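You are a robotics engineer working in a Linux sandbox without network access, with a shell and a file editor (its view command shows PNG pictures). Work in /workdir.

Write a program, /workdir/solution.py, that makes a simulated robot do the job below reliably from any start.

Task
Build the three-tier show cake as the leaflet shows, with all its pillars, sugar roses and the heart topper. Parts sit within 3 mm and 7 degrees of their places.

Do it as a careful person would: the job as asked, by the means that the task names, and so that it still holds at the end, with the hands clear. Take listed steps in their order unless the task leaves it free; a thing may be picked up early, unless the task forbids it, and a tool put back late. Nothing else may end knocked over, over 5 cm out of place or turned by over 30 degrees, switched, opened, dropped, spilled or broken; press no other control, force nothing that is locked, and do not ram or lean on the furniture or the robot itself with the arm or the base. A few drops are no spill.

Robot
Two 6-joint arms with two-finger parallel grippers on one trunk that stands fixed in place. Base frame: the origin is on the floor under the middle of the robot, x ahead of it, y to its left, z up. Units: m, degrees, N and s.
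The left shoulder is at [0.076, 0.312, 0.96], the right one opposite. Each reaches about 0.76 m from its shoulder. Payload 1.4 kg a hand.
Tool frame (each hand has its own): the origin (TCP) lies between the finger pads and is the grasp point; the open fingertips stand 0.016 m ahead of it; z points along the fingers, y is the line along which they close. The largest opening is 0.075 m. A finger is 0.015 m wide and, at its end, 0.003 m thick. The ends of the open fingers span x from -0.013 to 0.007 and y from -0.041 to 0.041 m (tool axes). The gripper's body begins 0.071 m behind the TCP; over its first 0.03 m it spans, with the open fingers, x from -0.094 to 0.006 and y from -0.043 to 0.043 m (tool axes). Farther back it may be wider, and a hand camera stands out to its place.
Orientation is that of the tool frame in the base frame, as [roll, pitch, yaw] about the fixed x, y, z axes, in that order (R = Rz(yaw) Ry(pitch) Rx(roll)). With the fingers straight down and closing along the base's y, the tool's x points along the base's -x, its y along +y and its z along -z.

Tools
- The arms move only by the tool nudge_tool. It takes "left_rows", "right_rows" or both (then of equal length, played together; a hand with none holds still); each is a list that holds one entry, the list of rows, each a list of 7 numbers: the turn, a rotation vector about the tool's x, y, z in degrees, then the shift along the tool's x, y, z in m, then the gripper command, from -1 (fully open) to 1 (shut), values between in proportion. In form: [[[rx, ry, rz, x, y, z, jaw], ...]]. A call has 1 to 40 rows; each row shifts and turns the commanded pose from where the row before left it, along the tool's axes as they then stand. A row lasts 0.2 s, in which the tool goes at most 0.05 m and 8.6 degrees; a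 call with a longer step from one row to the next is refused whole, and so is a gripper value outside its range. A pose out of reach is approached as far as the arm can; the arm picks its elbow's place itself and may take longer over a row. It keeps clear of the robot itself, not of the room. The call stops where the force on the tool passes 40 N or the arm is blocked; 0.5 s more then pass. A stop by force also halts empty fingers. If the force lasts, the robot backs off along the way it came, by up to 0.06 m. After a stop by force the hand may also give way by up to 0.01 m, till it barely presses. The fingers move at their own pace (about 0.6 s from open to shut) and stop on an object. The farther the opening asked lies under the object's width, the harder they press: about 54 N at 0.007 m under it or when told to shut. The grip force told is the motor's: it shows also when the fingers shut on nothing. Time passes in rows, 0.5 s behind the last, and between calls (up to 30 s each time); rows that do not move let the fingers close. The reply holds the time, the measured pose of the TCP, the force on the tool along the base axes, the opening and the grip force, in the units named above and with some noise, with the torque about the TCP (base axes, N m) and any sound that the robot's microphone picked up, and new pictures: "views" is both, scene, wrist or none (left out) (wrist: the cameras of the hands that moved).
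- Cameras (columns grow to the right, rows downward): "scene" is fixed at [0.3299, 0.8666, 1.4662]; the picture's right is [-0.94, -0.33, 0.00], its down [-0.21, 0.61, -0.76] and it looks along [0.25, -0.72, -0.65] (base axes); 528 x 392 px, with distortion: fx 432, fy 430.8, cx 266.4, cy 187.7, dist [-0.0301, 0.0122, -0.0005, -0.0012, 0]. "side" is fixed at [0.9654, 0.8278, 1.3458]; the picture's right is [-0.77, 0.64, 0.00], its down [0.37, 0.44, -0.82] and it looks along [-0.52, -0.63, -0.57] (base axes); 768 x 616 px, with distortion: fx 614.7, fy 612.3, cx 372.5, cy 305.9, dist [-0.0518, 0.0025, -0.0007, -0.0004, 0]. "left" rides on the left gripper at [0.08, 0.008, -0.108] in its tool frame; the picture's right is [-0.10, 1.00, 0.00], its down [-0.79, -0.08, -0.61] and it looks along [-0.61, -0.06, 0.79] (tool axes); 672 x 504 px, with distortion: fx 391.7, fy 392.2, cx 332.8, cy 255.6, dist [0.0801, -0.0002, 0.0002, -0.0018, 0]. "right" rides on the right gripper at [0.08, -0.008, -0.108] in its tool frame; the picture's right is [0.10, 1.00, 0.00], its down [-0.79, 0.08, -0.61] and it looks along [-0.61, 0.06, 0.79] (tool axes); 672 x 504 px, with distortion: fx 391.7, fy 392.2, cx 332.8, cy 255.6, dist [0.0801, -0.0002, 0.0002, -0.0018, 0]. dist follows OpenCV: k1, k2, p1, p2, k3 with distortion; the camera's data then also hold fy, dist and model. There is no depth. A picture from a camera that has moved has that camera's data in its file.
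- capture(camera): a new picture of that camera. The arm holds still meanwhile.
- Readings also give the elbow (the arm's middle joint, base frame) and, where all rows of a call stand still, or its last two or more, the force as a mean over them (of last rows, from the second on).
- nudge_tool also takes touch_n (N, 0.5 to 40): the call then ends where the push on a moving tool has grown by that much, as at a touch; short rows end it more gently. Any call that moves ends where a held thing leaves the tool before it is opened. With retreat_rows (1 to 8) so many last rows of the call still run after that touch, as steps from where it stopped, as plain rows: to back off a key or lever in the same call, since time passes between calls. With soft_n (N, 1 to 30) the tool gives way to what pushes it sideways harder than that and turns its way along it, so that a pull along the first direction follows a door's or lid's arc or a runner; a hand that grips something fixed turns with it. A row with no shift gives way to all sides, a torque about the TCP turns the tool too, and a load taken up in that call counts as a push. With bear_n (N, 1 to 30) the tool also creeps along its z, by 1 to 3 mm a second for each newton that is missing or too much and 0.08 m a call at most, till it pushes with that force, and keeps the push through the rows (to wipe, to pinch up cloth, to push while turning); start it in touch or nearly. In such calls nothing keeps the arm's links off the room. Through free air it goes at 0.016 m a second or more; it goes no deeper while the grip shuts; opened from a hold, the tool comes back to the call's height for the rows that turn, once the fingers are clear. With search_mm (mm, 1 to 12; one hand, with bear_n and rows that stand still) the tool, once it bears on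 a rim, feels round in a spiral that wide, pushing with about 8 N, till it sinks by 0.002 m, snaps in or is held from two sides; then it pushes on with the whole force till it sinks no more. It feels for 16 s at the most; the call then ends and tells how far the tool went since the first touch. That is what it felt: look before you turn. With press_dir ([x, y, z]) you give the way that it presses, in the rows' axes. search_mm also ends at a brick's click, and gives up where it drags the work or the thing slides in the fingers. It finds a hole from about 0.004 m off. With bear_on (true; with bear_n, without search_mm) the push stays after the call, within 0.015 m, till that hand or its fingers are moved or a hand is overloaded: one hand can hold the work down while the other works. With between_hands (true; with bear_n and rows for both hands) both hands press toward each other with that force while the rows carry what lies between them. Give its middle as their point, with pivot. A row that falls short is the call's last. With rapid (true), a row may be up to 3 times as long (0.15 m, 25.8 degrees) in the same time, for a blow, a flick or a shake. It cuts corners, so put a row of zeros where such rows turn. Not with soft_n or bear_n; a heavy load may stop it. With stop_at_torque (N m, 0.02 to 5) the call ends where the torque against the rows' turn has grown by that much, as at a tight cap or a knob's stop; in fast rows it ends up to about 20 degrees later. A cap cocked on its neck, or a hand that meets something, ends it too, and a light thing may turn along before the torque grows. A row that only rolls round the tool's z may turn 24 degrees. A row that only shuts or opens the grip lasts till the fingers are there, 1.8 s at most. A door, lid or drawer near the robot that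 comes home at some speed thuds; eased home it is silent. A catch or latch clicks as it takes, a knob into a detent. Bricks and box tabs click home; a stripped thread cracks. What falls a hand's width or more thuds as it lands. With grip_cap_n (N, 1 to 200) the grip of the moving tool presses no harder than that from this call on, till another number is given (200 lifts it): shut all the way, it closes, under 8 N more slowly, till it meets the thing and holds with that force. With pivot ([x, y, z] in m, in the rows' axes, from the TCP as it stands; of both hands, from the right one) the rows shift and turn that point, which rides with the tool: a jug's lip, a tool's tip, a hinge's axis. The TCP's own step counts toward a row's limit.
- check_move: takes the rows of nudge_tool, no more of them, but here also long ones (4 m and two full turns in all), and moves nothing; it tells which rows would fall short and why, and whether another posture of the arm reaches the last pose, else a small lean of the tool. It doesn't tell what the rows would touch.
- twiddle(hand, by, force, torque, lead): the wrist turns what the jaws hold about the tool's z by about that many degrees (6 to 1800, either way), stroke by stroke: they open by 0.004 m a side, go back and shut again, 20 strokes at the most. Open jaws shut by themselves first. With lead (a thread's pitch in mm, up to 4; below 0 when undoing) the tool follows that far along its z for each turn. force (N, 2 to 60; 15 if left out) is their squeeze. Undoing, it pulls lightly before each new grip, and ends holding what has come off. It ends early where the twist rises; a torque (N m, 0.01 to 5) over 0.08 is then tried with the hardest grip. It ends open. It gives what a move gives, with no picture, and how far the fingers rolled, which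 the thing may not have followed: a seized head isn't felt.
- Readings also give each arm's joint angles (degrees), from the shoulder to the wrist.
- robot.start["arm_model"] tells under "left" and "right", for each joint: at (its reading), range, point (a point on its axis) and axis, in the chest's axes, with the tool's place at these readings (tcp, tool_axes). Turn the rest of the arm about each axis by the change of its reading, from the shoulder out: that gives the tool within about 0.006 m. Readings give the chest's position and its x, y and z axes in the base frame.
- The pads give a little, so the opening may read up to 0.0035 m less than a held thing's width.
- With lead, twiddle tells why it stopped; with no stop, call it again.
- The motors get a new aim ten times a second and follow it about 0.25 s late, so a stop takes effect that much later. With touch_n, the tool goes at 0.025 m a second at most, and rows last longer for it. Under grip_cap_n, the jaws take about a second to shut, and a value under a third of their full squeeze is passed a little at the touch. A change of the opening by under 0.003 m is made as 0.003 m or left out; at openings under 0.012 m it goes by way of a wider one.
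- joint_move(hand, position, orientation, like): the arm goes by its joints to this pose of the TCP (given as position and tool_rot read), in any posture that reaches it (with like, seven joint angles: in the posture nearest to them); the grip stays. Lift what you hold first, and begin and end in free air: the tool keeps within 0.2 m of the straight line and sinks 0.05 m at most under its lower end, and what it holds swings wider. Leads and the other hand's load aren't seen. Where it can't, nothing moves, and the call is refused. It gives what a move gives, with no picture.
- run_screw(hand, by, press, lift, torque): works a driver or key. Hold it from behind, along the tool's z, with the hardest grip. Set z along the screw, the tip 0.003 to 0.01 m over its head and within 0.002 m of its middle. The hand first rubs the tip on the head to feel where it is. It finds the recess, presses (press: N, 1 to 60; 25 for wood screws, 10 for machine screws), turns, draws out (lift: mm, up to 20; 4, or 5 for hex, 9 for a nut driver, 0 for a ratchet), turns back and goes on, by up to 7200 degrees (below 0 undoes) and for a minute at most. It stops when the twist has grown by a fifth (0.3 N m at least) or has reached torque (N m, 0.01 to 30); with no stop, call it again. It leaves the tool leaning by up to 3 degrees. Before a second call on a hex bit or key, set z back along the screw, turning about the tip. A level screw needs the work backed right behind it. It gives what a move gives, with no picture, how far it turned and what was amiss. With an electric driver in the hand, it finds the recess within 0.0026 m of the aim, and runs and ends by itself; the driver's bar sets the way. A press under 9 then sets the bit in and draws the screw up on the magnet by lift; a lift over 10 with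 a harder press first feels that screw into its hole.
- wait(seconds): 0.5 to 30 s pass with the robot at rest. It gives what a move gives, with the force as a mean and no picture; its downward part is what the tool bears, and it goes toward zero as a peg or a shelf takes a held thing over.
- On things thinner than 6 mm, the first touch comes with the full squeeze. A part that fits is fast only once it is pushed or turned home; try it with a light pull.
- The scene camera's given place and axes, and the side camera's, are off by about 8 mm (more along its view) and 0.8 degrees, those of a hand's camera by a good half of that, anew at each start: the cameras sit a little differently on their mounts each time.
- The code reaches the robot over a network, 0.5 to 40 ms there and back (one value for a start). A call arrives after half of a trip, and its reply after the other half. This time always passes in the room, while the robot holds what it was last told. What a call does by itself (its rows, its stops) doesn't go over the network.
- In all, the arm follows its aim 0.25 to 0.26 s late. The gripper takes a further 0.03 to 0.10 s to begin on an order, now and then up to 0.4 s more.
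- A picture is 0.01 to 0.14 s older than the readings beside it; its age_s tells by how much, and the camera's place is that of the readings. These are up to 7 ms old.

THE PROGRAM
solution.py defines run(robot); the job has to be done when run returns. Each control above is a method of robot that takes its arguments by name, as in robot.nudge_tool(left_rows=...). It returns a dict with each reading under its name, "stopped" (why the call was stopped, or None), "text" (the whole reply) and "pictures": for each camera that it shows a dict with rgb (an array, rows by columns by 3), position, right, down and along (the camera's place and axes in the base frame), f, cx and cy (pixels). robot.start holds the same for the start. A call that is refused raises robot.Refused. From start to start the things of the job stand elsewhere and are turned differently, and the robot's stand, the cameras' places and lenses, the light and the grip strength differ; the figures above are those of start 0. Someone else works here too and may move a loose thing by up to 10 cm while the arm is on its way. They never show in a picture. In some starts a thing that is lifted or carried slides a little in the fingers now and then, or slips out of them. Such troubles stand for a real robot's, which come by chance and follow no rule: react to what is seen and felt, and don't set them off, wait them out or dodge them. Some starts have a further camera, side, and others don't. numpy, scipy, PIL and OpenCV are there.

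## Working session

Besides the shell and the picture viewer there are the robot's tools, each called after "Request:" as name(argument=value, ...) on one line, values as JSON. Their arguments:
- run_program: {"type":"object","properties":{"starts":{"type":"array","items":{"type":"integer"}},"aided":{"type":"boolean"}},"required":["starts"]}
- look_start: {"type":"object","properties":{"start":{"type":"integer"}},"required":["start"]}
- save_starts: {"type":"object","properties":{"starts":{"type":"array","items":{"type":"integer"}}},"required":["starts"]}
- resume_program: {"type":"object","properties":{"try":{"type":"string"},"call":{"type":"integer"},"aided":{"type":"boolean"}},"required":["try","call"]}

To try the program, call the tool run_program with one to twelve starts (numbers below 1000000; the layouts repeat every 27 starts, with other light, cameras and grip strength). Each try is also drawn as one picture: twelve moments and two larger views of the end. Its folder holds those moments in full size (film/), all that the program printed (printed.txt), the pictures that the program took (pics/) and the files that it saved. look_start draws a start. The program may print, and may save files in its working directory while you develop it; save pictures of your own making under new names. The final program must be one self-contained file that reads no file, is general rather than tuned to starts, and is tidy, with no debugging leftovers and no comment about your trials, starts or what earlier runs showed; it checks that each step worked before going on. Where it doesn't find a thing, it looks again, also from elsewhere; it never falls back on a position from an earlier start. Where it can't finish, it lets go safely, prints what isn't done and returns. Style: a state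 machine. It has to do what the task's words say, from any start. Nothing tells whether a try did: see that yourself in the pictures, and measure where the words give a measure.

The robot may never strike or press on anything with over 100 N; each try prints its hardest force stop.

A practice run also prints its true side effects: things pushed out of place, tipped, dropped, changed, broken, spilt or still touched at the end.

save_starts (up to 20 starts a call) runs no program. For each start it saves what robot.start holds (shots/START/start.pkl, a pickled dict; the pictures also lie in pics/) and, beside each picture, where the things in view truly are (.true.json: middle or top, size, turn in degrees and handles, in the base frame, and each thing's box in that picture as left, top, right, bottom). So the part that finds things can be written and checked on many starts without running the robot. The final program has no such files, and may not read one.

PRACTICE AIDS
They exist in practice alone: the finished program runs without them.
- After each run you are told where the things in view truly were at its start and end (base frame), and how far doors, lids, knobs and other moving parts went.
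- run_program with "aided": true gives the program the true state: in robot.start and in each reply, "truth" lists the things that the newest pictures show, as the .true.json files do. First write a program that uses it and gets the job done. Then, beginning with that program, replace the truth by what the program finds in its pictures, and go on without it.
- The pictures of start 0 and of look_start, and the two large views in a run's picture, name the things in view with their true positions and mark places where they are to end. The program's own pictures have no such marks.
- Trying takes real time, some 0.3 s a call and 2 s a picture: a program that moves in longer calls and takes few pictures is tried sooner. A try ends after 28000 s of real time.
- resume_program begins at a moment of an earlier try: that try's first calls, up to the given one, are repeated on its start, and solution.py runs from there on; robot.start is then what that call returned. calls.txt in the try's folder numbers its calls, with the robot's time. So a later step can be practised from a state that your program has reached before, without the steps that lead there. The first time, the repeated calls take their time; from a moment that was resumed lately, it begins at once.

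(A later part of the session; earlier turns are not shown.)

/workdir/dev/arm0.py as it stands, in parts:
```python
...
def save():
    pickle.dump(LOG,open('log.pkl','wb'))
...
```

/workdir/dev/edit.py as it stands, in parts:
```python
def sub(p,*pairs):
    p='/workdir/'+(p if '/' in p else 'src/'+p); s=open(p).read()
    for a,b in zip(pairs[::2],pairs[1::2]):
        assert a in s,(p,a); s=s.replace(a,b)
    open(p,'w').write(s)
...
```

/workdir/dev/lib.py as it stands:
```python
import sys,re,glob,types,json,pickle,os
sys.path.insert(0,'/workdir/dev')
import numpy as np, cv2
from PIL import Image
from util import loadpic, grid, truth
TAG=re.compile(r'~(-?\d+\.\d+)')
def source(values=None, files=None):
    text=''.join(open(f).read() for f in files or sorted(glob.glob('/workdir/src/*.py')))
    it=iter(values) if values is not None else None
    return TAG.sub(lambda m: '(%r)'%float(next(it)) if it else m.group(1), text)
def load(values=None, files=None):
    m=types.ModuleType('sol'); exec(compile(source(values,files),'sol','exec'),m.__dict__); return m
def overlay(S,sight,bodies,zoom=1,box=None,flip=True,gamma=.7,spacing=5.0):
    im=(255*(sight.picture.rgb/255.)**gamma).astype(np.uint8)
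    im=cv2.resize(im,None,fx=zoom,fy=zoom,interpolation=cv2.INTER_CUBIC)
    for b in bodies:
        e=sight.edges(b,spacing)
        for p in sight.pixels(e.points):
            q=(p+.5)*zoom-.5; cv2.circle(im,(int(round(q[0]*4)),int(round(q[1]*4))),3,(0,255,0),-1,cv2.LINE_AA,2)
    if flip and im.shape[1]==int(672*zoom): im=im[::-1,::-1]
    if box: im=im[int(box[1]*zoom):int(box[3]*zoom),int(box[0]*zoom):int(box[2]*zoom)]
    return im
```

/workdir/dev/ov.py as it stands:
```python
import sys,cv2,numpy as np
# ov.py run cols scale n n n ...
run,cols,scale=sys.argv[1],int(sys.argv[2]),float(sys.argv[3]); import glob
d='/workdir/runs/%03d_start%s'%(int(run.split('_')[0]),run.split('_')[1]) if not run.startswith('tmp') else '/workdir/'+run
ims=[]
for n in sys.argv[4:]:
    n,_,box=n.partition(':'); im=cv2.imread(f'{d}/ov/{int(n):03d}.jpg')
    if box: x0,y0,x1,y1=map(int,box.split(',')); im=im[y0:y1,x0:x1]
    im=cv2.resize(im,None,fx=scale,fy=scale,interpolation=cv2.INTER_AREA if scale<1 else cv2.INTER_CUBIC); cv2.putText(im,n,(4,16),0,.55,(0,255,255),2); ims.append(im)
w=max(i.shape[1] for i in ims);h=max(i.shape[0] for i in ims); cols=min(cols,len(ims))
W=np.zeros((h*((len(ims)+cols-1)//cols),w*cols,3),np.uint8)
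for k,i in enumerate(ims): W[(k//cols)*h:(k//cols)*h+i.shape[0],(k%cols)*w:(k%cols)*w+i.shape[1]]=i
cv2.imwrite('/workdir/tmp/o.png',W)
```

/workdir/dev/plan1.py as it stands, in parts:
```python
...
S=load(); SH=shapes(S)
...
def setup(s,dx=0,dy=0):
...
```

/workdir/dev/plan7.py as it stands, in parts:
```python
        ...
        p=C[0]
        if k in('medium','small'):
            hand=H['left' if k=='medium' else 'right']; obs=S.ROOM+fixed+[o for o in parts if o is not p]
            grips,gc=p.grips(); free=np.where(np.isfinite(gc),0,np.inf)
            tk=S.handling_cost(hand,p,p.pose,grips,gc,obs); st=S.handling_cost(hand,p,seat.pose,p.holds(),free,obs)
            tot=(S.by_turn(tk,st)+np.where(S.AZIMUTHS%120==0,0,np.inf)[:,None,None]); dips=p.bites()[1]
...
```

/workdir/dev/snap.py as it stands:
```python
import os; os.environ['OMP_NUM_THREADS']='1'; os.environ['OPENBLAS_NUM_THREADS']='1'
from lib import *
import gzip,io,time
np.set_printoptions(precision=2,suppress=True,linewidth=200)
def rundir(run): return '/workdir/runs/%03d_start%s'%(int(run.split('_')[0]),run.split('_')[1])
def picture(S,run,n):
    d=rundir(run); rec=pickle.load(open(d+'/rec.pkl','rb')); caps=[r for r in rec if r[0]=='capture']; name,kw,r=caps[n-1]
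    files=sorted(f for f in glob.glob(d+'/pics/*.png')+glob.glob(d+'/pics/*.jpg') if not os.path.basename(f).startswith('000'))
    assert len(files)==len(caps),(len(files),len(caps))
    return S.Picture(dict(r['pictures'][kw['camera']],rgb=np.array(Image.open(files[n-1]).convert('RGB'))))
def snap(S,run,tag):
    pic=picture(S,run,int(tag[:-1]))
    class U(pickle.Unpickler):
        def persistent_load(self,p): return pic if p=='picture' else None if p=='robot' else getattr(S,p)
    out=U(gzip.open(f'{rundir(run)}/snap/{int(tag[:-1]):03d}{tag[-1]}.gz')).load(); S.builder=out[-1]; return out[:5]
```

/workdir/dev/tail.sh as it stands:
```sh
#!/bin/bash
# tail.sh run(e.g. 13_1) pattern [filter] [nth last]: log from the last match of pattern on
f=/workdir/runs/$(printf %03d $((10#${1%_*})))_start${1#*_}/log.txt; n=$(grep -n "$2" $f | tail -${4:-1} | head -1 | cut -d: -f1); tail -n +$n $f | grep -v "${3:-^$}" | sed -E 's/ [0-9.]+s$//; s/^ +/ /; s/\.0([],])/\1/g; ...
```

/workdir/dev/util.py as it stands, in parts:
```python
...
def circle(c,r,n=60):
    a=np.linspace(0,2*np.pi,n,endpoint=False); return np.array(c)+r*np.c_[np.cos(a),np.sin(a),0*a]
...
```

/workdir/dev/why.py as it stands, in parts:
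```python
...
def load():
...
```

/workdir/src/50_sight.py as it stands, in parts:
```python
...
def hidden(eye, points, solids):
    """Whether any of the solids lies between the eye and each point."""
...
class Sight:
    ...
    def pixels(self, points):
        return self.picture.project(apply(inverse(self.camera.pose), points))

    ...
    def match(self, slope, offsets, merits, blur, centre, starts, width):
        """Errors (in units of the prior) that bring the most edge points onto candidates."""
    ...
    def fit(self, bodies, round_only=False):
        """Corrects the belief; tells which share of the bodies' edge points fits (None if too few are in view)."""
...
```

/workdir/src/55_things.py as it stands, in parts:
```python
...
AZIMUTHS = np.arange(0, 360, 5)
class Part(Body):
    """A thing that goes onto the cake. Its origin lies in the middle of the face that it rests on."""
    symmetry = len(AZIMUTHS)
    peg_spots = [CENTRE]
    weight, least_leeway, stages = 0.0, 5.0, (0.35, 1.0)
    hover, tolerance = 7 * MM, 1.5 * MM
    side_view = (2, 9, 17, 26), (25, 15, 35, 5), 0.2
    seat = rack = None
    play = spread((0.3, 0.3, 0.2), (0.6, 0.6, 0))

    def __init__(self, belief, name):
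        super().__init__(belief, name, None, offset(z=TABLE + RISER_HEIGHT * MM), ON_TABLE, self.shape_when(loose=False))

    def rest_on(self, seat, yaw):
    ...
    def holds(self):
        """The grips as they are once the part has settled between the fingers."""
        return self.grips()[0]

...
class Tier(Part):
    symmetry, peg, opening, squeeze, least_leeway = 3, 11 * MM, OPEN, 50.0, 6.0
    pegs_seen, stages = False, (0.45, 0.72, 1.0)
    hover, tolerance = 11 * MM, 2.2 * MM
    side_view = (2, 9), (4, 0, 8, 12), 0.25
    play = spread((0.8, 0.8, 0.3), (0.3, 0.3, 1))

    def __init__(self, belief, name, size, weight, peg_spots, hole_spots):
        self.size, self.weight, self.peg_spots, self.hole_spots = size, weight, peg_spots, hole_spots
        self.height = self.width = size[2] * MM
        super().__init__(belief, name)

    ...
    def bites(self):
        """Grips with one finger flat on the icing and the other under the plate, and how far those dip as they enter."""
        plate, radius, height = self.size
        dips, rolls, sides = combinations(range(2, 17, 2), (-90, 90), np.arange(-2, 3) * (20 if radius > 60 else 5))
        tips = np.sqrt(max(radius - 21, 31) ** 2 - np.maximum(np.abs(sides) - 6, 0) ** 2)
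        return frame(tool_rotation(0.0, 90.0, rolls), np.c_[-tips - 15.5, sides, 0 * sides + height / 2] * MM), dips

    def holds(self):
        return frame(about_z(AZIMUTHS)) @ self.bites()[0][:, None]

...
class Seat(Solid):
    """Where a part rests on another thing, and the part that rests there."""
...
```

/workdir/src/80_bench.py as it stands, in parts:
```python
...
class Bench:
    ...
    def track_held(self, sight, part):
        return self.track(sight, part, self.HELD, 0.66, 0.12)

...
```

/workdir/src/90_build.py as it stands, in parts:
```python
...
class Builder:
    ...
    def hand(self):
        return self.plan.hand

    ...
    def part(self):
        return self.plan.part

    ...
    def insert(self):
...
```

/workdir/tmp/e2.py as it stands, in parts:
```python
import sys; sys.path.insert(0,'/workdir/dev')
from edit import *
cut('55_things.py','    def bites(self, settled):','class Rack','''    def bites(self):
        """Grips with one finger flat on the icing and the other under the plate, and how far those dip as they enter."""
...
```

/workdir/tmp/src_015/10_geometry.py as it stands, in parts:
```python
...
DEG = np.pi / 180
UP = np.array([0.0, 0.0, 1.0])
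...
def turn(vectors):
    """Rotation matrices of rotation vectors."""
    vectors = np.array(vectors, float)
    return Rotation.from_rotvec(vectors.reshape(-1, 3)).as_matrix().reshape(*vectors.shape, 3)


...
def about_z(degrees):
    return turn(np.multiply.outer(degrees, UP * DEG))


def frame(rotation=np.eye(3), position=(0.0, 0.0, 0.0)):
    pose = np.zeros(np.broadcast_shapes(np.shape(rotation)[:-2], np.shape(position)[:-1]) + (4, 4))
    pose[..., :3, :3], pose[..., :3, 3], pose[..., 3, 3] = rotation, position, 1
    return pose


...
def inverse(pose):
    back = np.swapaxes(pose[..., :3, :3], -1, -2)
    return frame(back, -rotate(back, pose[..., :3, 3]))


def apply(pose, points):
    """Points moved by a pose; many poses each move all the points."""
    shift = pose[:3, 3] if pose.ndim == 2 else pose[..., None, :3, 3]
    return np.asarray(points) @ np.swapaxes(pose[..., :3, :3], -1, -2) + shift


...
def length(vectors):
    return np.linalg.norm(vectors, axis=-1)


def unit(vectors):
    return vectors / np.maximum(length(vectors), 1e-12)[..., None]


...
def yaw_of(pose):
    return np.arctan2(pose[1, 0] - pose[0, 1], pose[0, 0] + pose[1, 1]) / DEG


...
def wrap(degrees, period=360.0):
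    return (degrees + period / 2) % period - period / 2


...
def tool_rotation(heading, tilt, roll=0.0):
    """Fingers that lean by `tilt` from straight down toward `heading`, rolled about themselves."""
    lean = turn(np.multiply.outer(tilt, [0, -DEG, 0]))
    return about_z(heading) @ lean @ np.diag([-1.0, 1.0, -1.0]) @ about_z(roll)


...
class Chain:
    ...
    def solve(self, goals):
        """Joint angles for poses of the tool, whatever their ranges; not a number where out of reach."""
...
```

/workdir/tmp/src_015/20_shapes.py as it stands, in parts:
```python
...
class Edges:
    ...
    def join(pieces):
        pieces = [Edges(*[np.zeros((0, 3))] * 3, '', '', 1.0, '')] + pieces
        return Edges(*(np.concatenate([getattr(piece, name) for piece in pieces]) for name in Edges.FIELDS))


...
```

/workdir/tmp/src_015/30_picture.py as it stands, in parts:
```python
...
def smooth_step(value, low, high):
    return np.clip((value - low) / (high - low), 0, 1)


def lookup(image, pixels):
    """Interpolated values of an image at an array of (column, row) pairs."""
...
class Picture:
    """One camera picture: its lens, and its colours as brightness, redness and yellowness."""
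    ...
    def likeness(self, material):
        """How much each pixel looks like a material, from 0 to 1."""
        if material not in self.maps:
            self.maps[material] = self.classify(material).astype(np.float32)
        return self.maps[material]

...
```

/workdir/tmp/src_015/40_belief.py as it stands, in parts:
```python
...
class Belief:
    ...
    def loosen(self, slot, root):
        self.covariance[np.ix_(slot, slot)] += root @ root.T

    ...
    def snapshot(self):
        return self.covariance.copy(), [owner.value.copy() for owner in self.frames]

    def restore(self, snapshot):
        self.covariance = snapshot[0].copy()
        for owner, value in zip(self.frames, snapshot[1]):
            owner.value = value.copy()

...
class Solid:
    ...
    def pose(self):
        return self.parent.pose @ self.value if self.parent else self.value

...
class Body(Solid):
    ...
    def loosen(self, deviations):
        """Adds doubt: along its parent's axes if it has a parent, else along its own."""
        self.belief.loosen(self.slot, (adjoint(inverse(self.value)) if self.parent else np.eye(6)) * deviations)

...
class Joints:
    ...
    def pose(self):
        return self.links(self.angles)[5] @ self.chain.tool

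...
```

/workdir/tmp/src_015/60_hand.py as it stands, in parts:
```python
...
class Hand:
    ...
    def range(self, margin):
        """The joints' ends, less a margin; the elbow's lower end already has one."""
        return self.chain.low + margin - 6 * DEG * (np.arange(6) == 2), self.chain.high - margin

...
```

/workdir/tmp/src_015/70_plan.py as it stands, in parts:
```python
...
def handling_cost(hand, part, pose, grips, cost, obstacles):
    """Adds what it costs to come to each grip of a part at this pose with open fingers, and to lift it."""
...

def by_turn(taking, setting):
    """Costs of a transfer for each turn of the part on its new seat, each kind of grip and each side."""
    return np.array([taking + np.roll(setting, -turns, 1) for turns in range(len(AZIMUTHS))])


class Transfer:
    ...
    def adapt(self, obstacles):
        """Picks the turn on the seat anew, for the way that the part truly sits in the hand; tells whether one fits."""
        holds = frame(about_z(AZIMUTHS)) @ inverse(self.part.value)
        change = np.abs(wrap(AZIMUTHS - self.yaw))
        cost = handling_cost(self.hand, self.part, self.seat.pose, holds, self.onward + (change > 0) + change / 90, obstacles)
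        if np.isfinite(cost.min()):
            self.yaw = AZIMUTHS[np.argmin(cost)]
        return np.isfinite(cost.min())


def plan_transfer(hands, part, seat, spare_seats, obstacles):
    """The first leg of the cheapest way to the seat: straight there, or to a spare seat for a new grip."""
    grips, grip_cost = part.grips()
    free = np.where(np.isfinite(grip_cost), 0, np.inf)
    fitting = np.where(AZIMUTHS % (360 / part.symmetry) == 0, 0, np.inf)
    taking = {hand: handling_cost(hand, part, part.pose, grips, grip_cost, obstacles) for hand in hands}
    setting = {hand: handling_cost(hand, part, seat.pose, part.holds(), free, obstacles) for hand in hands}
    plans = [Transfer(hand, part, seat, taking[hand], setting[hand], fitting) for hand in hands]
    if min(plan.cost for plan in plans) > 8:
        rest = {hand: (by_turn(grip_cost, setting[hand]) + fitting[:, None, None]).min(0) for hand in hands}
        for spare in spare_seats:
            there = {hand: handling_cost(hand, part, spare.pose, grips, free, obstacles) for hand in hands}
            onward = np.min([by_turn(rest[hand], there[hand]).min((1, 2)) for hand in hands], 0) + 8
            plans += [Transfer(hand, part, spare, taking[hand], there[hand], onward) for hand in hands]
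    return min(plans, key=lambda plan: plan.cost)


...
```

```bash
cd /workdir && cat > dev/plan8.py <<'EOF'
from plan1 import *
H,fixed,parts=setup(12); hand=H['left']; heads=np.arange(-100,61,10)
print('joint range',np.round(np.degrees(hand.chain.low)),np.round(np.degrees(hand.chain.high)))
print('heading     ',' '.join('%5d'%h for h in heads))
def row(c,dip,side,roll):
    out=[]
    for h in heads:
        P=S.frame(S.about_z(h),c)@S.frame(S.turn([0,np.radians(dip),0]))@S.frame(S.tool_rotation(0.,90.,roll),(-.0625,side,.033))
        q=hand.solve(P); m=np.minimum(q-hand.chain.low,hand.chain.high-q)
        out.append('    -' if not np.isfinite(q).all() else '%3d:%d'%(np.degrees(m.min()),m.argmin()))
    return ' '.join(out)
for name,c,dips in(('place .56',(.56,.04,.889),(0,3,6)),('place .61',(.61,.02,.889),(0,3,6)),('pick .53',(.53,.44,.776),(4,8,12)),('pick .64',(.64,.41,.776),(4,8,12)),('pick .45',(.45,.43,.776),(4,8,12))):
    for d in dips: print('%-9s %2d'%(name,d),row(c,d,0,90))
    print('%-9s %2d'%('roll -90',d),row(c,d,0,-90))
EOF
python3 -u dev/plan8.py
```

```text
joint range [-148.  -88.   26.  -88.    2. -118.] [173. 118. 175.  88. 178. 118.]
heading       -100   -90   -80   -70   -60   -50   -40   -30   -20   -10     0    10    20    30    40    50    60
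place .56  0     -   1:4  13:4   9:3   4:3   1:3   0:3   1:3   3:3   7:3  13:3  19:3  16:4   6:4     -     -     -
place .56  3     -  -7:5  14:4  19:3  13:3   9:3   7:3   7:3  10:3  14:3  21:3  27:4  16:4   6:4     -     -     -
place .56  6     - -25:5   8:5  17:5  21:3  16:3  14:3  14:3  17:3  22:3  28:3  28:4  17:4   8:4     -     -     -
roll -90   6     -   5:4  12:4  22:4  33:3  25:3  19:3  15:3  14:3  15:3  18:3  20:5  14:5  -1:5 -52:5     -     -
place .61  0     -   3:4  15:4  18:3  13:3  10:3   9:3  10:3  12:3  16:3  21:3  27:5  19:4   8:4     -     -     -
place .61  3     -   1:5  16:4  22:5  21:3  17:3  15:3  16:3  18:3  22:3  28:3  30:4  19:4   9:4     -     -     -
place .61  6     - -15:5  10:5  18:5  22:5  24:3  22:3  22:3  25:3  29:3  33:5  31:4  20:4  10:4     -     -     -
roll -90   6     -     -  14:4  24:4  35:5  32:5  27:3  23:3  22:3  22:3  23:5  20:5  15:5   4:5 -44:5     -     -
pick .53   4     -     -     -     - -41:3 -14:5  -2:5  -1:3 -14:3 -22:3 -27:3 -28:3 -24:3 -18:3  -9:3   0:3  13:3
pick .53   8     -     -     -     - -22:3 -36:5 -18:5   7:5  -3:3 -13:3 -19:3 -19:3 -16:3  -9:3   0:3  12:3  18:4
pick .53  12     -     -     -     - -13:5 -47:5 -27:5   0:5   8:3  -3:3  -9:3 -10:3  -7:3   0:3   9:3  23:3  21:4
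roll -90  12     -     -     -     -     -  10:4  11:4  18:4  28:4  13:3   2:3  -5:3  -9:3 -10:3  -5:3   3:3   4:5
pick .64   4     -     -     -     -     -   0:5  16:5   9:3   1:3  -2:3  -4:3  -3:3   0:3   6:3  14:3  24:3  16:4
pick .64   8     -     -     -     -     - -16:5   7:5  16:5  10:3   5:3   3:3   4:3   8:3  14:3  23:3  28:4  17:4
pick .64  12     -     -     -     - -50:5 -25:5   0:5  10:5  17:5  13:3  11:3  12:3  16:3  23:3  32:3  30:4  20:4
roll -90  12     -     -     -     -     -   9:2  18:4  28:4  34:3  24:3  17:3  12:3  11:3  12:3  18:3  12:5   1:5
pick .45   4     -     -     - -38:3 -23:3  -6:3 -35:5  -3:3 -29:3 -43:3 -52:3 -54:3 -49:3 -40:3 -28:3 -15:3   2:3
pick .45   8     -     -     - -30:3 -13:3  -5:5 -52:5  -7:5 -15:3 -33:3 -43:3 -46:3 -41:3 -30:3 -17:3  -1:3  15:4
pick .45  12     -     - -42:3 -21:3  -4:3 -18:5 -60:5 -16:5  -1:3 -21:3 -32:3 -35:3 -30:3 -20:3  -6:3  11:3  17:4
roll -90  12     -     -     -     - -25:3  10:3  10:4  12:4  20:4   5:3 -10:3 -24:3 -33:3 -35:3 -30:3 -16:3   0:5
```

```bash
cd /workdir && cat > tmp/e3.py <<'EOF'
import sys; sys.path.insert(0,'/workdir/dev')
from edit import *
sub('55_things.py',"""    weight, least_leeway, stages = 0.0, 5.0, (0.35, 1.0)
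""","""    weight, least_leeway, stages, leans = 0.0, 5.0, (0.35, 1.0), ()
""","""    pegs_seen, stages = False, (0.45, 0.72, 1.0)
""","""    pegs_seen, stages, leans = False, (0.45, 0.72, 1.0), (1.5, 3.0, 4.5)
""")
sub('70_plan.py','''def by_turn(taking''','''def setting_cost(hand, part, seat, holds, cost, obstacles):
    """The same for a seat, where a tier may go in leaning a little if the wrist can't hold it level."""
    best = handling_cost(hand, part, seat.pose, holds, cost, obstacles)
    for lean in part.leans:
        dipped = frame(turn(lean * DEG * np.cross(UP, holds[..., :3, 2]))) @ holds
        best = np.minimum(best, handling_cost(hand, part, seat.pose, dipped, cost + (lean / 1.8) ** 2, obstacles))
    return best


def by_turn(taking''',
"cost = handling_cost(self.hand, self.part, self.seat.pose, holds,","cost = setting_cost(self.hand, self.part, self.seat, holds,",
"setting = {hand: handling_cost(hand, part, seat.pose, part.holds(),","setting = {hand: setting_cost(hand, part, seat, part.holds(),")
sub('dev/plan7.py',"S.handling_cost(hand,p,seat.pose,p.holds()","S.setting_cost(hand,p,seat,p.holds()","if k in('medium','small')","if k in os.environ.get('K','medium').split()")
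EOF
python3 tmp/e3.py; time python3 -u dev/plan7.py
```

```text
0 | m 0.57,0.42  2.1  1.5  2.0  3.0  5.0  7.2 10.1 14.0 d4 s40 lw 22/28
1 | m 0.54,0.45  3.7  2.1  1.8  2.5  4.0  6.2  9.2 13.1 d6 s20 lw 20/28
2 | m 0.49,0.44    -  7.7  7.7  8.8 10.7 12.8 15.7 19.1 d4 s40 lw 12/10
3 | m 0.52,0.41  5.4  4.8  4.4  4.9  6.3  8.3 11.2 14.9 d6 s0 lw 15/13
4 | m 0.51,0.45    -  6.4  6.3  6.5  7.1  8.6 11.1 14.8 d6 s-40 lw 15/13
5 | m 0.61,0.46  6.1  6.1  6.4  7.3  8.0 11.2 14.4 14.3 d2 s-20 lw 19/8
6 | m 0.61,0.41  6.8  6.5  6.4  6.3  7.7  9.1 11.7 15.0 d8 s0 lw 12/12
7 | m 0.57,0.45  6.1  6.1  6.2  7.0  8.4 10.5 13.4 17.2 d2 s-40 lw 13/12
8 | m 0.63,0.40  4.5  4.5  5.3  6.2  7.6  9.2 11.7 15.0 d2 s-40 lw 19/12
9 | m 0.45,0.43    -    -    -  7.6  8.2  8.9 11.7 15.5 d8 s40 lw 13/15
10 | m 0.64,0.41    - 13.0 12.5 11.9 13.7 15.3 17.8 18.2 d8 s-40 lw 9/6
11 | m 0.64,0.46  3.9  3.8  4.2  5.5  7.6  8.5 10.6 13.8 d4 s40 lw 28/13
12 | m 0.53,0.44    -    - 12.6 12.2 12.7 14.3 15.3 18.3 d8 s-20 lw 11/3
13 | m 0.45,0.44    -  8.7  8.1  9.0 10.6 13.0 15.9 19.7 d6 s40 lw 14/9
14 | m 0.47,0.42    -    -  5.6  5.9  7.2  9.1 11.9 15.3 d6 s0 lw 11/12
15 | m 0.46,0.42    -    -    -  9.3 10.3 10.6 12.1 15.4 d8 s0 lw 10/9
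16 | m 0.61,0.46  4.5  4.4  4.7  5.3  6.4  8.2 11.0 14.4 d4 s-40 lw 18/13
17 | m 0.56,0.43 10.5 10.0  8.4  9.1 10.0 10.6 13.1 16.1 d6 s-40 lw 11/9
18 | m 0.54,0.45  4.5  3.2  2.7  3.2  4.1  6.1  9.0 12.9 d6 s20 lw 17/20
19 | m 0.51,0.45    -  3.2  2.6  3.2  4.6  6.7  9.8 13.7 d6 s20 lw 16/24
20 | m 0.53,0.41  9.7  9.4  9.4 10.1 11.4 13.2 16.0 19.8 d4 s40 lw 14/8
21 | m 0.64,0.43  7.7  6.8  7.0  7.5  7.3  9.2 11.6 14.3 d4 s-40 lw 18/9
22 | m 0.53,0.43  4.3  3.5  2.9  3.0  4.3  6.5  9.5 13.5 d6 s40 lw 17/24
23 | m 0.63,0.41  4.0  4.1  4.6  5.8  7.8  9.9 12.8 16.8 d2 s40 lw 26/11
24 | m 0.66,0.41  5.2  4.8  5.0  5.5  6.6  8.3 10.5 13.5 d4 s-40 lw 18/13
25 | m 0.55,0.42    -    -    -    - 17.1 16.3 18.2 20.8 d12 s0 lw 11/1
26 | m 0.48,0.45    -  5.5  5.4  5.6  6.6  8.4 11.1 14.6 d6 s20 lw 15/13
real	2m1.407s
user	1m57.346s
sys	0m3.319s
```

```bash
cd /workdir && cat > dev/plan9.py <<'EOF'
from plan1 import *
for s in map(int,sys.argv[1:]):
    H,fixed,parts=setup(s); L=[b for b in fixed if b.name=='large'][0]
    steps=[('red',(0,0),87)]+[('pink',p,87) for p in S.ROSE_SPOTS]+[('long',p,87) for p in S.LONG_PILLAR_SPOTS]+[('medium',(0,0),149)]
    for k,spot,z in steps:
        seat=S.Seat(k,L,spot,z); p=[p for p in parts if p.name.startswith(k) and not p.seat][0]
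        if k!='medium': p.value=seat.pose; p.seat=seat
    hand=H['left']; obs=S.ROOM+fixed+[o for o in parts if o is not p]
    grips,gc=p.grips(); free=np.where(np.isfinite(gc),0,np.inf); holds,dips=p.bites()
    tk=S.handling_cost(hand,p,p.pose,grips,gc,obs); st=S.setting_cost(hand,p,seat,p.holds(),free,obs)
    tk0=S.handling_cost(hand,p,p.pose,grips,gc,[]); st0=S.setting_cost(hand,p,seat,p.holds(),free,[])
    hp=S.wrap(S.AZIMUTHS+S.yaw_of(p.pose)); hs=S.wrap(S.AZIMUTHS+S.yaw_of(seat.pose)); f=lambda v:' '.join('%3.0f'%x if np.isfinite(x) else '  -' for x in v)
    o=[i for i in np.argsort(hp) if -70<hp[i]<75]; o2=[i for i in np.argsort(hs) if -95<hs[i]<45]
    print(s,np.round(p.pose[:2,3],2),'pick az ',f(S.AZIMUTHS[o]%120)); print('      heading        ',f(hp[o]))
    for side in(-40,0,40):
        m=(np.abs(holds[:,1,3]*1e3-side)<1)&(dips<=10)
        print('   side %3d free     '%side,f(tk0[m].min(0)[o])); print('            obst     ',f(tk[m].min(0)[o]))
    print('  place az           ',f(S.AZIMUTHS[o2]%120)); print('      heading        ',f(hs[o2]))
    for side in(-40,0,40):
        m=(np.abs(holds[:,1,3]*1e3-side)<1)
        print('   side %3d free     '%side,f(st0[m].min(0)[o2])); print('            obst     ',f(st[m].min(0)[o2]))
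EOF
python3 -u dev/plan9.py 25 12
```

```text
25 [0.55 0.42] pick az   65  70  75  80  85  90  95 100 105 110 115   0   5  10  15  20  25  30  35  40  45  50  55  60  65  70  75  80
      heading         -65 -60 -55 -50 -45 -40 -35 -30 -25 -20 -15 -10  -5   0   5  10  15  20  25  30  35  40  45  50  55  60  65  70
   side -40 free        -   -   -  10   7   6   3   3   5   9   -   -   -   -   -   -   -   -   -   -   7   5   3   2   2   3   4   6
            obst        -   -   -   -   7   6   3   3   5   9   -   -   -   -   -   -   -   -   -   -   -   -   -   -   -   -   -   -
   side   0 free        -   -   -   -   5   5   3   2   2   3   5   -   -   -   -   -   -   -   -   -   -   -   -   -   -   -   -   5
            obst        -   -   -   -   -   -   3   2   2   3   5   -   -   -   -   -   -   -   -   -   -   -   -   -   -   -   -   -
   side  40 free        -   -   -   -   6   6   -   -   -   -   -   5   -   -   -   -   -   -   -   -   -   -   -   7   4   3   3   -
            obst        -   -   -   -   -   -   -   -   -   -   -   5   -   -   -   -   -   -   -   -   -   -   -   -   -   -   -   -
  place az             30  35  40  45  50  55  60  65  70  75  80  85  90  95 100 105 110 115   0   5  10  15  20  25  30  35  40  45
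      heading         -92 -87 -82 -77 -72 -67 -62 -57 -52 -47 -42 -37 -32 -27 -22 -17 -12  -7  -2   3   8  13  18  23  28  33  38  43
   side -40 free        -   -   3   2   1   2   2   3   5   8   8   -   -   -   8   5   3   2   1   -   -   -   -   -   -   -   -   -
            obst        -   -   3   3   2   2   2   3   5   8   8   -   -   -   8   5   3   3   -   -   -   -   -   -   -   -   -   -
   side   0 free        -   -   -   -   -   -   -   -   -   -   8   -   -   -   -   8   8   5   3   2   1   1   2   2   -   -   -   -
            obst        -   -   -   -   -   -   -   -   -   -   -   -   -   -   -   8   8   5   3   2   1   1   2   2   -   -   -   -
   side  40 free        -   -   -   2   1   0   0   1   2   2   3   5   8   -   -   -   -   -   5   3   2   1   1   2   -   -   -   -
            obst        -   -   -   2   1   0   0   1   2   2   3   5   -   -   -   -   -   -   -   3   2   1   1   2   -   -   -   -
12 [0.53 0.44] pick az   65  70  75  80  85  90  95 100 105 110 115   0   5  10  15  20  25  30  35  40  45  50  55  60  65  70  75  80
      heading         -65 -60 -55 -50 -45 -40 -35 -30 -25 -20 -15 -10  -5   0   5  10  15  20  25  30  35  40  45  50  55  60  65  70
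   side -40 free        -   -   -   -   7   7   6   3   4   7   -   -   -   -   -   -   -   -   -   -   -   7   5   3   2   2   4   6
            obst        -   -   -   -   -   7   6   3   4   7   -   -   -   -   -   -   -   -   -   -   -   -   -   -   -   -   -   -
   side   0 free        -   -   -   -   6   5   4   3   2   2   4   -   -   -   -   -   -   -   -   -   -   -   -   -   -   -   -   5
            obst        -   -   -   -   -   -   -   3   2   2   4   -   -   -   -   -   -   -   -   -   -   -   -   -   -   -   -   -
   side  40 free        -   -   -   -   -   6   -   -   -   -   -   5   -   -   -   -   -   -   -   -   -   -   -  10   6   4   3   -
            obst        -   -   -   -   -   -   -   -   -   -   -   5   -   -   -   -   -   -   -   -   -   -   -   -   -   -   -   -
  place az             25  30  35  40  45  50  55  60  65  70  75  80  85  90  95 100 105 110 115   0   5  10  15  20  25  30  35  40
      heading         -93 -88 -83 -78 -73 -68 -63 -58 -53 -48 -43 -38 -33 -28 -23 -18 -13  -8  -3   2   7  12  17  22  27  32  37  42
   side -40 free        -   -   -   2   1   1   2   2   3   5   8   8   -   -   8   5   3   2   1   1   -   -   -   -   -   -   -   -
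            obst        -   -   -   2   3   2   2   2   3   5   8   8   -   -   8   5   3   2   2   -   -   -   -   -   -   -   -   -
   side   0 free        -   -   -   2   -   -   -   -   -   -   -   8   -   -   -   8   8   4   2   2   1   1   1   2   -   -   -   -
            obst        -   -   -   -   -   -   -   -   -   -   -   -   -   -   -   8   8   4   2   2   1   1   1   2   -   -   -   -
   side  40 free        -   -   -   2   1   1   0   1   1   2   2   4   8   8   -   -   -   -   -   3   2   1   1   2   3   -   -   -
            obst        -   -   -   2   1   1   0   1   1   2   2   4   8   -   -   -   -   -   -   -   2   1   1   2   3   -   -   -
```

```bash
cd /workdir && dev/tail.sh 16_17 "== reach" "xxx" | head -64 | cut -c1-160; python3 dev/ov.py 16_17 3 0.6 21 22 23 24 25 26
```

```text
== reach [139s c44] pink rose right tilt 63 cost 1.6 seat pink rose
 c45 R rows 11 at [442.6,-202.7,831.9] lead [0.9,-0.1,2.1] gap 45.8 bias [-0.1,-0.5,0.1]
 pic19 R flower rack: ok 0.98 moved 2.0mm 0.3deg at [527.7,-186.1,740] yaw -0.1 
== grasp [144s c46] 
 c47 R rows 3 at [441,-203.6,830.4] lead [-0.4,-0.8,-1.4] gap 45.8 bias [0.1,-0.2,-0.2]
 settle 1 calls miss [-0.2,0.2,0.4] 0.5deg
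 c48 R rows 4 at [448.5,-206.1,818.2] lead [1.2,0.8,-0.8] gap 45.8 bias [-0.1,-0.1,-0.2]
 settle 1 calls miss [-0.4,0,-0.2] 0.4deg
 pic20 R flower rack: ok 1.00 moved 0.6mm 0.1deg at [527.6,-186.2,740] yaw -0.1 
 c50 R rows 5 at [463.4,-211.2,793.4] lead [-0.2,0.7,-0.5] gap 45.8 bias [0,-0.1,-0.2]
 c51 R rows 3 at [462.8,-211.1,794] lead [-1.5,0.7,2.7] gap 45.8 bias [-0.2,0.1,-0.2]
 settle 2 calls miss [-1.1,-0.1,0.4] 0.1deg
 pic21 R flower rack: ok 0.99 moved 0.4mm 0.1deg at [527.6,-186.1,740] yaw 0.0 
 settle 0 calls miss [-1,0.3,-0.4] 0.3deg
 c53 R rows 3 at [462.5,-210.9,794.9] lead [-1.1,0.2,1.7] gap 24.5 bias [-0.2,0.1,-0.4]
 truth [0.472,-0.212,0.774] -120.0 tilt 0 [0.754,0.795]
== lift [154s c53] 
 c54 R rows 4 at [462.3,-210.2,806.9] lead [-0.9,-0.5,1.5] gap 24.5 bias [-0.2,0.1,-0.4]
 c55 R rows 6 at [462.2,-211.5,836] lead [1.9,0.9,3.3] gap 24.5 bias [-0.2,0.1,-0.4]
 settle 1 calls miss [0.3,0.6,-1.6] 0.4deg
 pic22 R pink rose: ok 0.54 0.75 moved 5.4mm 10.7deg at [474.6,-212.7,818.1] yaw 9.1 inhand [11.3,3.2,19.4] lean 5.7 
 truth [0.472,-0.213,0.815] -120.0 tilt 0 [0.795,0.836]
== carry [160s c56] 
 TROUBLE a pose lies out of the right arm's reach
== recover [160s c56] 
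 c57 R rows 6 at [462.8,-211,867] lead [1.3,0.3,3.5] gap 24.5 bias [-0.1,-0,-0]
 pic23 R pink rose: ok 0.67 moved 3.0mm 7.7deg at [472.6,-211.1,847.8] yaw 11.8 inhand [13.7,3.3,17.6] lean 3.4 
== survey [165s c58] 
== carry [165s c58] 
 c59 R rows 18 at [603.1,87.8,892.1] lead [0.6,1.1,-5] gap 24.5 bias [-0.1,-0,-0]
== align [171s c59] 
 pic24 L large tier: ok 0.88 moved 0.2mm 0.1deg at [580.1,19.1,740] yaw 3.3 
 pic24 L pink rose: ok 0.90 moved 3.0mm 2.7deg at [611.2,88.7,873.1] yaw 23.7 inhand [14.2,3.2,16.5] lean 2.8 
 pic25 R large tier: ok 0.91 moved 2.1mm 0.6deg at [580.1,19,740] yaw 3.1 
 pic25 R pink rose: ok 0.58 0.84 moved 5.0mm 6.3deg at [614.6,84.5,873.3] yaw 20.9 inhand [11.4,0.1,19.2] lean 8.0 
 TROUBLE a pose lies out of the right arm's reach
== recover [174s c61] 
 c62 R rows 6 at [602,86.8,913.2] lead [-0.2,-0.1,-2.2] gap 24.5 bias [0.5,-0.6,0.1]
 pic26 R pink rose: ok 0.84 moved 3.7mm 4.1deg at [610.5,84.9,894.9] yaw 21.7 inhand [13.7,-0.1,16.4] lean 4.4 
== survey [178s c63] 
== carry [178s c63] 
 c64 L rows 17 at [251.6,469.9,989.7] lead [-1.3,0.4,2.2] gap 74.9 bias [0.5,-0.9,0.6]
 TROUBLE the right arm finds no clear way
== recover [185s c64] 
 TROUBLE a pose lies out of the right arm's reach
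== recover [185s c64] 
 TROUBLE a pose lies out of the right arm's reach
== recover [185s c64] 
 TROUBLE a pose lies out of the right arm's reach
== give_up [185s c64] 
END 1
```

View /workdir/tmp/o.png

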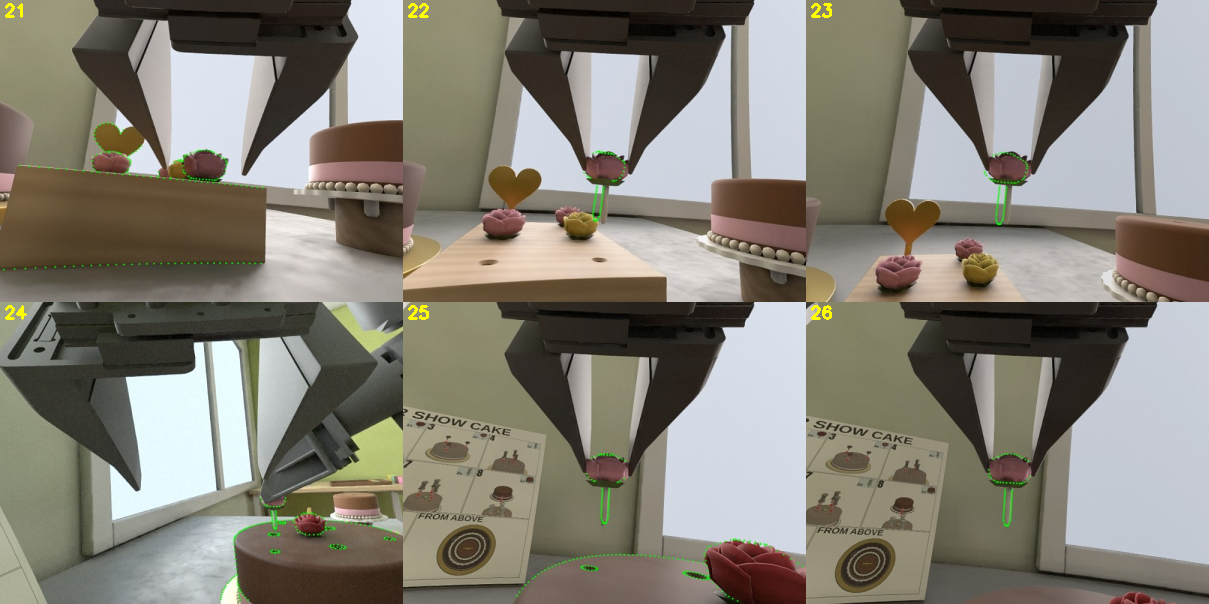

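```bash
cd /workdir && cat > dev/held.py <<'EOF'
import sys,re,glob,collections,numpy as np
C=collections.defaultdict(list); ev=[]
for run in sys.argv[1:]:
  for d in sorted(glob.glob('/workdir/runs/%03d_start*'%int(run))):
    part='';state='';last=None
    for l in open(d+'/log.txt'):
        m=re.match(r'== (\w+) \[.*?c(\d+)\] ?(.*)',l)
        if m: state=m.group(1)
        m=re.match(r'\s+pic(\d+) (.) (.*?): (\w+) (.*?) moved ([\d.]+)mm ([\d.]+)deg.*inhand (\[.*?\]) lean ([\d.]+)',l)
        if m and 'tier' not in m.group(3):
            sh=[float(x) for x in m.group(5).split()]; last=m; k=m.group(3).split()[-1]
            if m.group(4)!='unseen' and sh[0]>0: C[k,state].append(sh[0])
            if len(sh)>1: ev.append(f'{run}_{d.split("start")[1]}:{m.group(1)}{m.group(2)} {k} {state} {sh} {m.group(6)}/{m.group(7)}')
        m=re.match(r'\s+truth .* tilt (\d+)',l)
        if m and last and int(m.group(1))>3 and state in('lift','align','insert'): ev.append(f'TILT {run}_{d.split("start")[1]}:{last.group(1)} {last.group(3)} {state} true {m.group(1)} est {last.group(9)}')
        if state=='release': last=None
for k,v in sorted(C.items()): print(k,len(v),np.round(np.percentile(v,[0,2,10,50]),2))
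print('\n'.join(ev))
EOF
python3 dev/held.py 15 16; cat dev/q6.py
```

```text
('heart', 'align') 122 [0.72 0.76 0.85 0.92]
('heart', 'insert') 26 [0.77 0.78 0.8  0.9 ]
('heart', 'lift') 26 [0.89 0.9  0.91 0.93]
('pillar', 'align') 408 [0.47 0.6  0.78 0.89]
('pillar', 'insert') 65 [0.72 0.81 0.89 1.  ]
('pillar', 'lift') 93 [0.58 0.7  0.78 0.88]
('rose', 'align') 412 [0.56 0.72 0.83 0.95]
('rose', 'insert') 25 [0.92 0.93 0.96 1.  ]
('rose', 'lift') 84 [0.54 0.65 0.83 0.95]
('rose', 'recover') 2 [0.67 0.67 0.69 0.76]
15_0:108L rose align [0.66, 0.72] 1.9/1.0
15_10:44R rose lift [0.58, 0.71] 3.5/8.2
15_10:48R rose align [0.65, 0.88] 3.6/7.0
15_20:139L pillar lift [0.58, 0.62, 0.2] 1.5/1.1
TILT 15_20:174 heart lift true 4 est 3.8
16_14:120L pillar align [0.61, 0.6, 0.25] 0.7/1.0
16_14:122L pillar align [0.57, 0.58, 0.54] 0.7/0.7
16_14:124L pillar align [0.55, 0.56, 0.21] 0.4/0.5
16_14:133L pillar align [0.59, 0.58, 0.27] 0.3/0.4
16_14:144L pillar align [0.59, 0.62, 0.25] 0.8/0.4
16_15:126R pillar align [0.66, 0.66, 0.49] 0.7/0.3
16_16:128L pillar align [0.47, 0.52, 0.32] 0.0/0.0
16_16:130L pillar align [0.49, 0.59, 0.36] 0.0/0.0
16_17:22R rose lift [0.54, 0.75] 5.4/10.7
16_17:25R rose align [0.58, 0.84] 5.0/6.3
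16_18:45R rose align [0.58, 0.68] 0.1/0.2
16_21:109L rose align [0.56, 0.77] 1.7/4.3
16_21:119L pillar align [0.49, 0.23, 0.32] 0.0/0.0
16_21:121L pillar align [0.55, 0.27, 0.21] 1.5/2.5
16_21:123L pillar align [0.64, 0.62, 0.25] 0.3/1.0
16_21:145L pillar align [0.6, 0.47, 0.58] 0.4/0.1
16_21:147L pillar align [0.62, 0.69] 0.3/0.1
from snap import *
S=load(); rows=[]
for a in sys.argv[1:]:
    run,tag=a.split(':'); bench,sight,thing,doubts,more=snap(S,run,tag); ims=[]
    c=sight.pixels(thing.pose[:3,3][None])[0]; c=np.clip(np.array([672,504])-c,80,(592,424)).astype(int)
    for d in bench.HELD:
        st=bench.belief.snapshot(); thing.loosen(d); s=sight.fit([thing]); im=overlay(S,sight,[thing],2,(c[0]-80,c[1]-80,c[0]+80,c[1]+80),spacing=7).copy()
        cv2.putText(im,f'{tag} {s:.2f} lean {S.lean_of(thing.pose):.0f}',(4,16),0,.55,(255,255,0),2); ims.append(im); bench.belief.restore(st)
    rows.append(np.concatenate(ims,1))
cv2.imwrite('tmp/o.png',np.concatenate(rows,0)[...,::-1])
```

```bash
cd /workdir && python3 -u dev/q6.py 16_17:22h 15_10:44h 16_21:119h 16_16:128h
```

```text
(no output)
```

View /workdir/tmp/o.png

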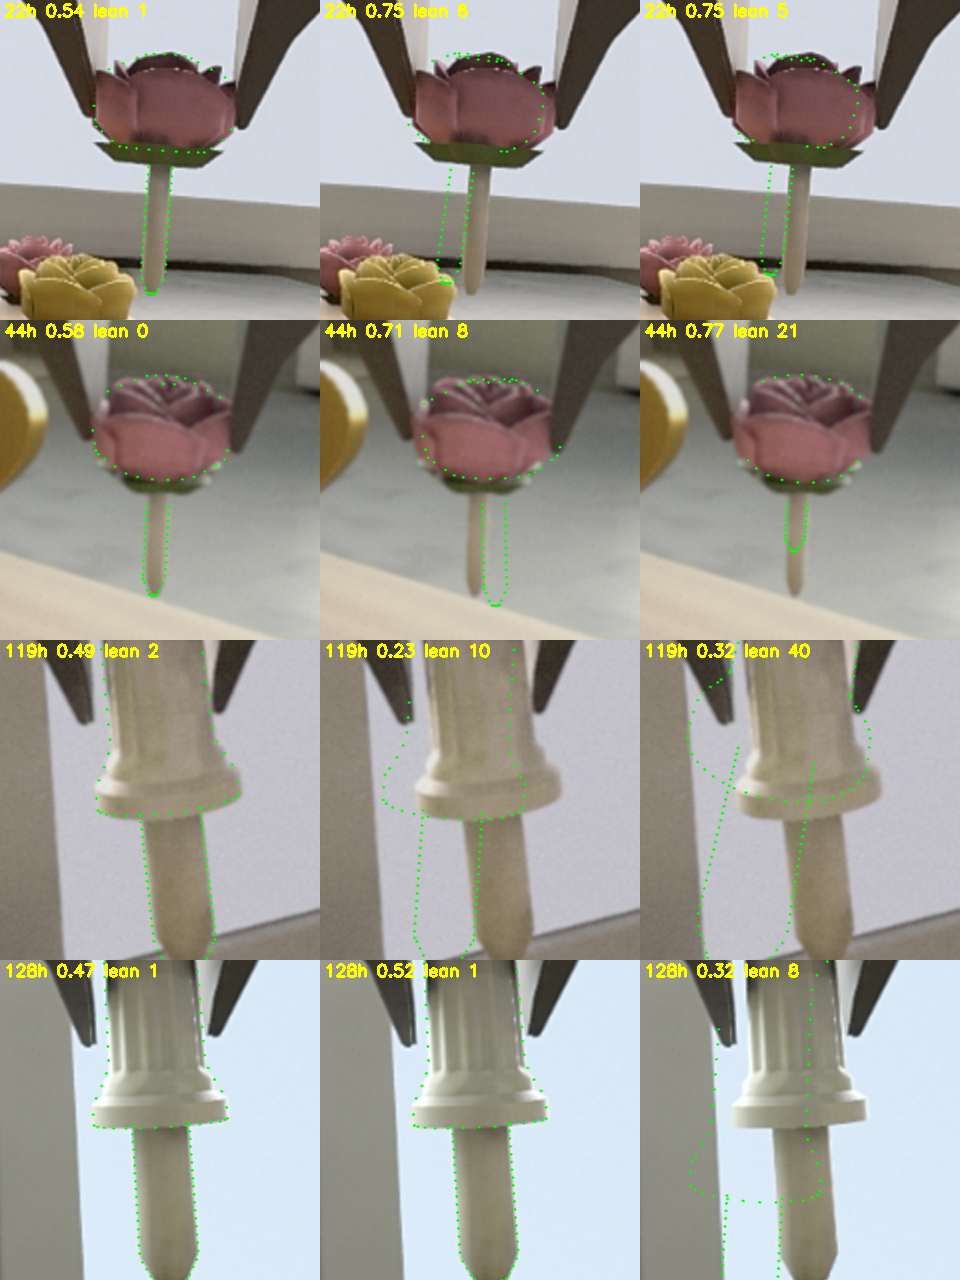

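```bash
cd /workdir && cat > dev/q7.py <<'EOF'
from snap import *
import re
S=load(); out=[]
for d in sorted(glob.glob('runs/01[56]_start*')):
    run=f"{int(d[5:8])}_{d.split('start')[1]}"; tags=[]
    for l in open(d+'/log.txt'):
        m=re.match(r'\s+pic(\d+) (.) (.*?(rose|pillar)): (ok|FAIL) ([\d.]+).*inhand',l)
        if m and float(m.group(6))>0: tags.append((float(m.group(6)),m.group(1)+'h'))
    tags=sorted(tags)[:4]+tags[::12]
    for sh,tag in tags:
        bench,sight,thing,doubts,more=snap(S,run,tag); thing.loosen(bench.HELD[0]); sight.fit([thing])
        P=S.apply(thing.pose,[(0,0,z*1e-3) for z in ((-18,-14,-10) if isinstance(thing,S.Rose) else (-20,-14,-8,8,14))])
        px=sight.pixels(P); ok=sight.picture.holds(px)&~S.hidden(sight.eye,P+.012*S.unit(sight.eye-P),[s for s in sight.solids if s is not thing])
        p=sight.picture
        for q in px[ok]: out.append((isinstance(thing,S.Rose),*[float(S.lookup(m,q[None])[0]) for m in(p.bright,p.red,p.yellow,p.likeness('white'))]))
out=np.array(out); np.save('tmp/white.npy',out)
for k in(0,1): print('rose' if k else 'pillar',(out[:,0]==k).sum()); print(np.percentile(out[out[:,0]==k][:,1:],[1,5,25,50,75,95,99],axis=0).T)
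A=np.c_[out[:,2],np.ones(len(out))]; print(np.linalg.lstsq(A,out[:,3],rcond=None)[0])
im=np.full((500,500,3),255,np.uint8)
for k,b,r,y,l in out: cv2.circle(im,(int(100+r*800),int(400-y*800)),1,(0,0,255) if k else (255,0,0),-1)
for v in np.arange(-.1,.5,.1): cv2.line(im,(int(100+v*800),0),(int(100+v*800),500),(0,0,0) if abs(v)<.01 else (200,200,200)); cv2.line(im,(0,int(400-v*800)),(500,int(400-v*800)),(0,0,0) if abs(v)<.01 else (200,200,200))
cv2.imwrite('tmp/o.png',im)
EOF
time python3 -u dev/q7.py
```

```text
pillar 406
[[ 4.33  4.44  4.67  4.82  4.96  5.2   5.36]
 [-0.    0.01  0.03  0.05  0.08  0.13  0.17]
 [-0.04 -0.01  0.04  0.11  0.22  0.34  0.41]
 [ 0.    0.    0.33  0.55  0.78  1.    1.  ]]
rose 243
[[ 4.3   4.44  4.62  4.77  4.89  5.04  5.39]
 [ 0.    0.02  0.04  0.06  0.1   0.15  0.18]
 [-0.05  0.02  0.08  0.12  0.18  0.25  0.29]
 [ 0.    0.21  0.47  0.6   0.85  1.    1.  ]]
[1.72 0.02]
real	0m24.909s
user	0m24.027s
sys	0m0.498s
```

View /workdir/tmp/o.png

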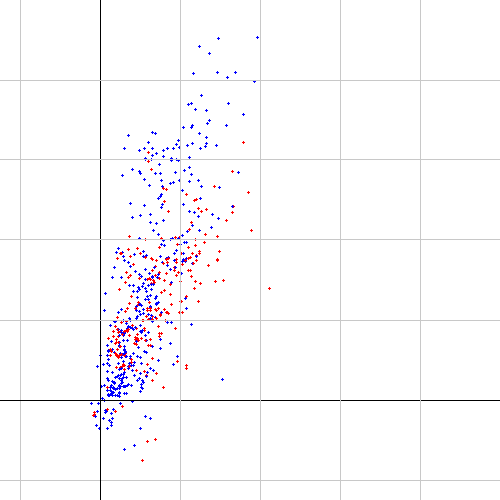

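```bash
cd /workdir && cat > dev/q8.py <<'EOF'
"""held-fit test: q8.py variant ; clean and perturbed starts"""
from snap import *
import re
S=load(); exec(os.environ.get('PATCH',''),S.__dict__); out=[]; rng=np.random.default_rng(1); bad=[]
for d in sorted(glob.glob('runs/01[56]_start*')):
    run=f"{int(d[5:8])}_{d.split('start')[1]}"; tags=[]
    for l in open(d+'/log.txt'):
        m=re.match(r'\s+pic(\d+) (.) (.*?(rose|pillar)): (ok|FAIL) ([\d.]+).*inhand',l)
        if m and float(m.group(6))>0: tags.append((float(m.group(6)),m.group(1)+'h'))
    tags=sorted(tags)[:3]+tags[::14]
    for sh,tag in tags:
        if (run,tag) in [('16_17',f'{k}h') for k in range(23,27)]+[('15_10',f'{k}h') for k in range(45,50)]: continue
        bench,sight,thing,doubts,more=snap(S,run,tag); st=bench.belief.snapshot()
        if not sight.camera.parent is thing.parent: continue
        thing.loosen(bench.HELD[0]); s0=sight.fit([thing]) or 0; ref=S.apply(S.inverse(sight.camera.pose)@thing.pose,thing.peg_tips)[0]; bench.belief.restore(st)
        err=lambda:1e3*S.length(S.apply(S.inverse(sight.camera.pose)@thing.pose,thing.peg_tips)[0]-ref)
        ok=bench.track_held(sight,thing); e0=err(); bench.belief.restore(st)
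        thing.value=S.frame(S.turn([0,np.radians(rng.normal()*8),0]),np.array([rng.normal()*3,0,rng.normal()*3])*1e-3)@thing.value; ep=err()
        ok1=bench.track_held(sight,thing); out.append((s0,bool(ok),e0,ep,bool(ok1),err()))
        if e0>1.5 or not ok: bad.append(f'{run}:{tag}')
out=np.array(out); print(len(out),'share',np.percentile(out[:,0],[0,2,10,50]),'notok',(out[:,1]==0).sum(),'false',(out[:,2]>1.5).sum(),bad)
print(' perturbed',np.percentile(out[:,3],[50,90]),'after',np.percentile(out[:,5],[50,75,90,97]),'>3mm',(out[:,5]>3).sum(),'notok',(out[:,4]==0).sum())
EOF
cat > tmp/p1.py <<'EOF'
_c=Picture.classify
def _cl(self,m):
    if m!='white': return _c(self,m)
    b,r,y=self.bright,self.red,self.yellow
    return smooth_step(r,-0.06,0.0)*smooth_step(r,0.25,0.13)*smooth_step(y,-0.1,-0.01)*smooth_step(y,0.55,0.33)*smooth_step(b,3.8,4.4)
Picture.classify=_cl
EOF
cat > tmp/p2.py <<'EOF'
_c=Picture.classify
def _cl(self,m):
    if m!='white': return _c(self,m)
    b,r,y=self.bright,self.red,self.yellow
    return smooth_step(r,-0.06,0.01)*smooth_step(r,0.25,0.11)*smooth_step(y,-0.1,0.02)*smooth_step(y,0.55,0.28)*(0.6+0.4*smooth_step(b-cv2.blur(b,(61,61)),-0.1,0.4))
Picture.classify=_cl
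EOF
(python3 -u dev/q8.py > tmp/a0 2>&1; PATCH="$(cat tmp/p2.py)" python3 -u dev/q8.py > tmp/a2 2>&1) & PATCH="$(cat tmp/p1.py)" python3 -u dev/q8.py > tmp/a1 2>&1; wait; tail -n 5 tmp/a0 tmp/a1 tmp/a2
```

```text
==> tmp/a0 <==
69 share [0.47 0.49 0.57 0.82] notok 3 false 2 ['16_16:128h', '16_16:130h', '16_17:22h', '16_21:119h']
 perturbed [ 5.42 12.56] after [ 3.08  6.16 11.4  13.72] >3mm 35 notok 8

==> tmp/a1 <==
69 share [0.59 0.63 0.7  0.84] notok 0 false 0 []
 perturbed [ 5.36 12.67] after [ 1.87  5.22  9.07 13.71] >3mm 24 notok 2

==> tmp/a2 <==
69 share [0.61 0.69 0.8  0.89] notok 0 false 1 ['16_18:107h']
 perturbed [ 5.31 12.64] after [ 1.8   5.18  9.12 13.7 ] >3mm 25 notok 1
```

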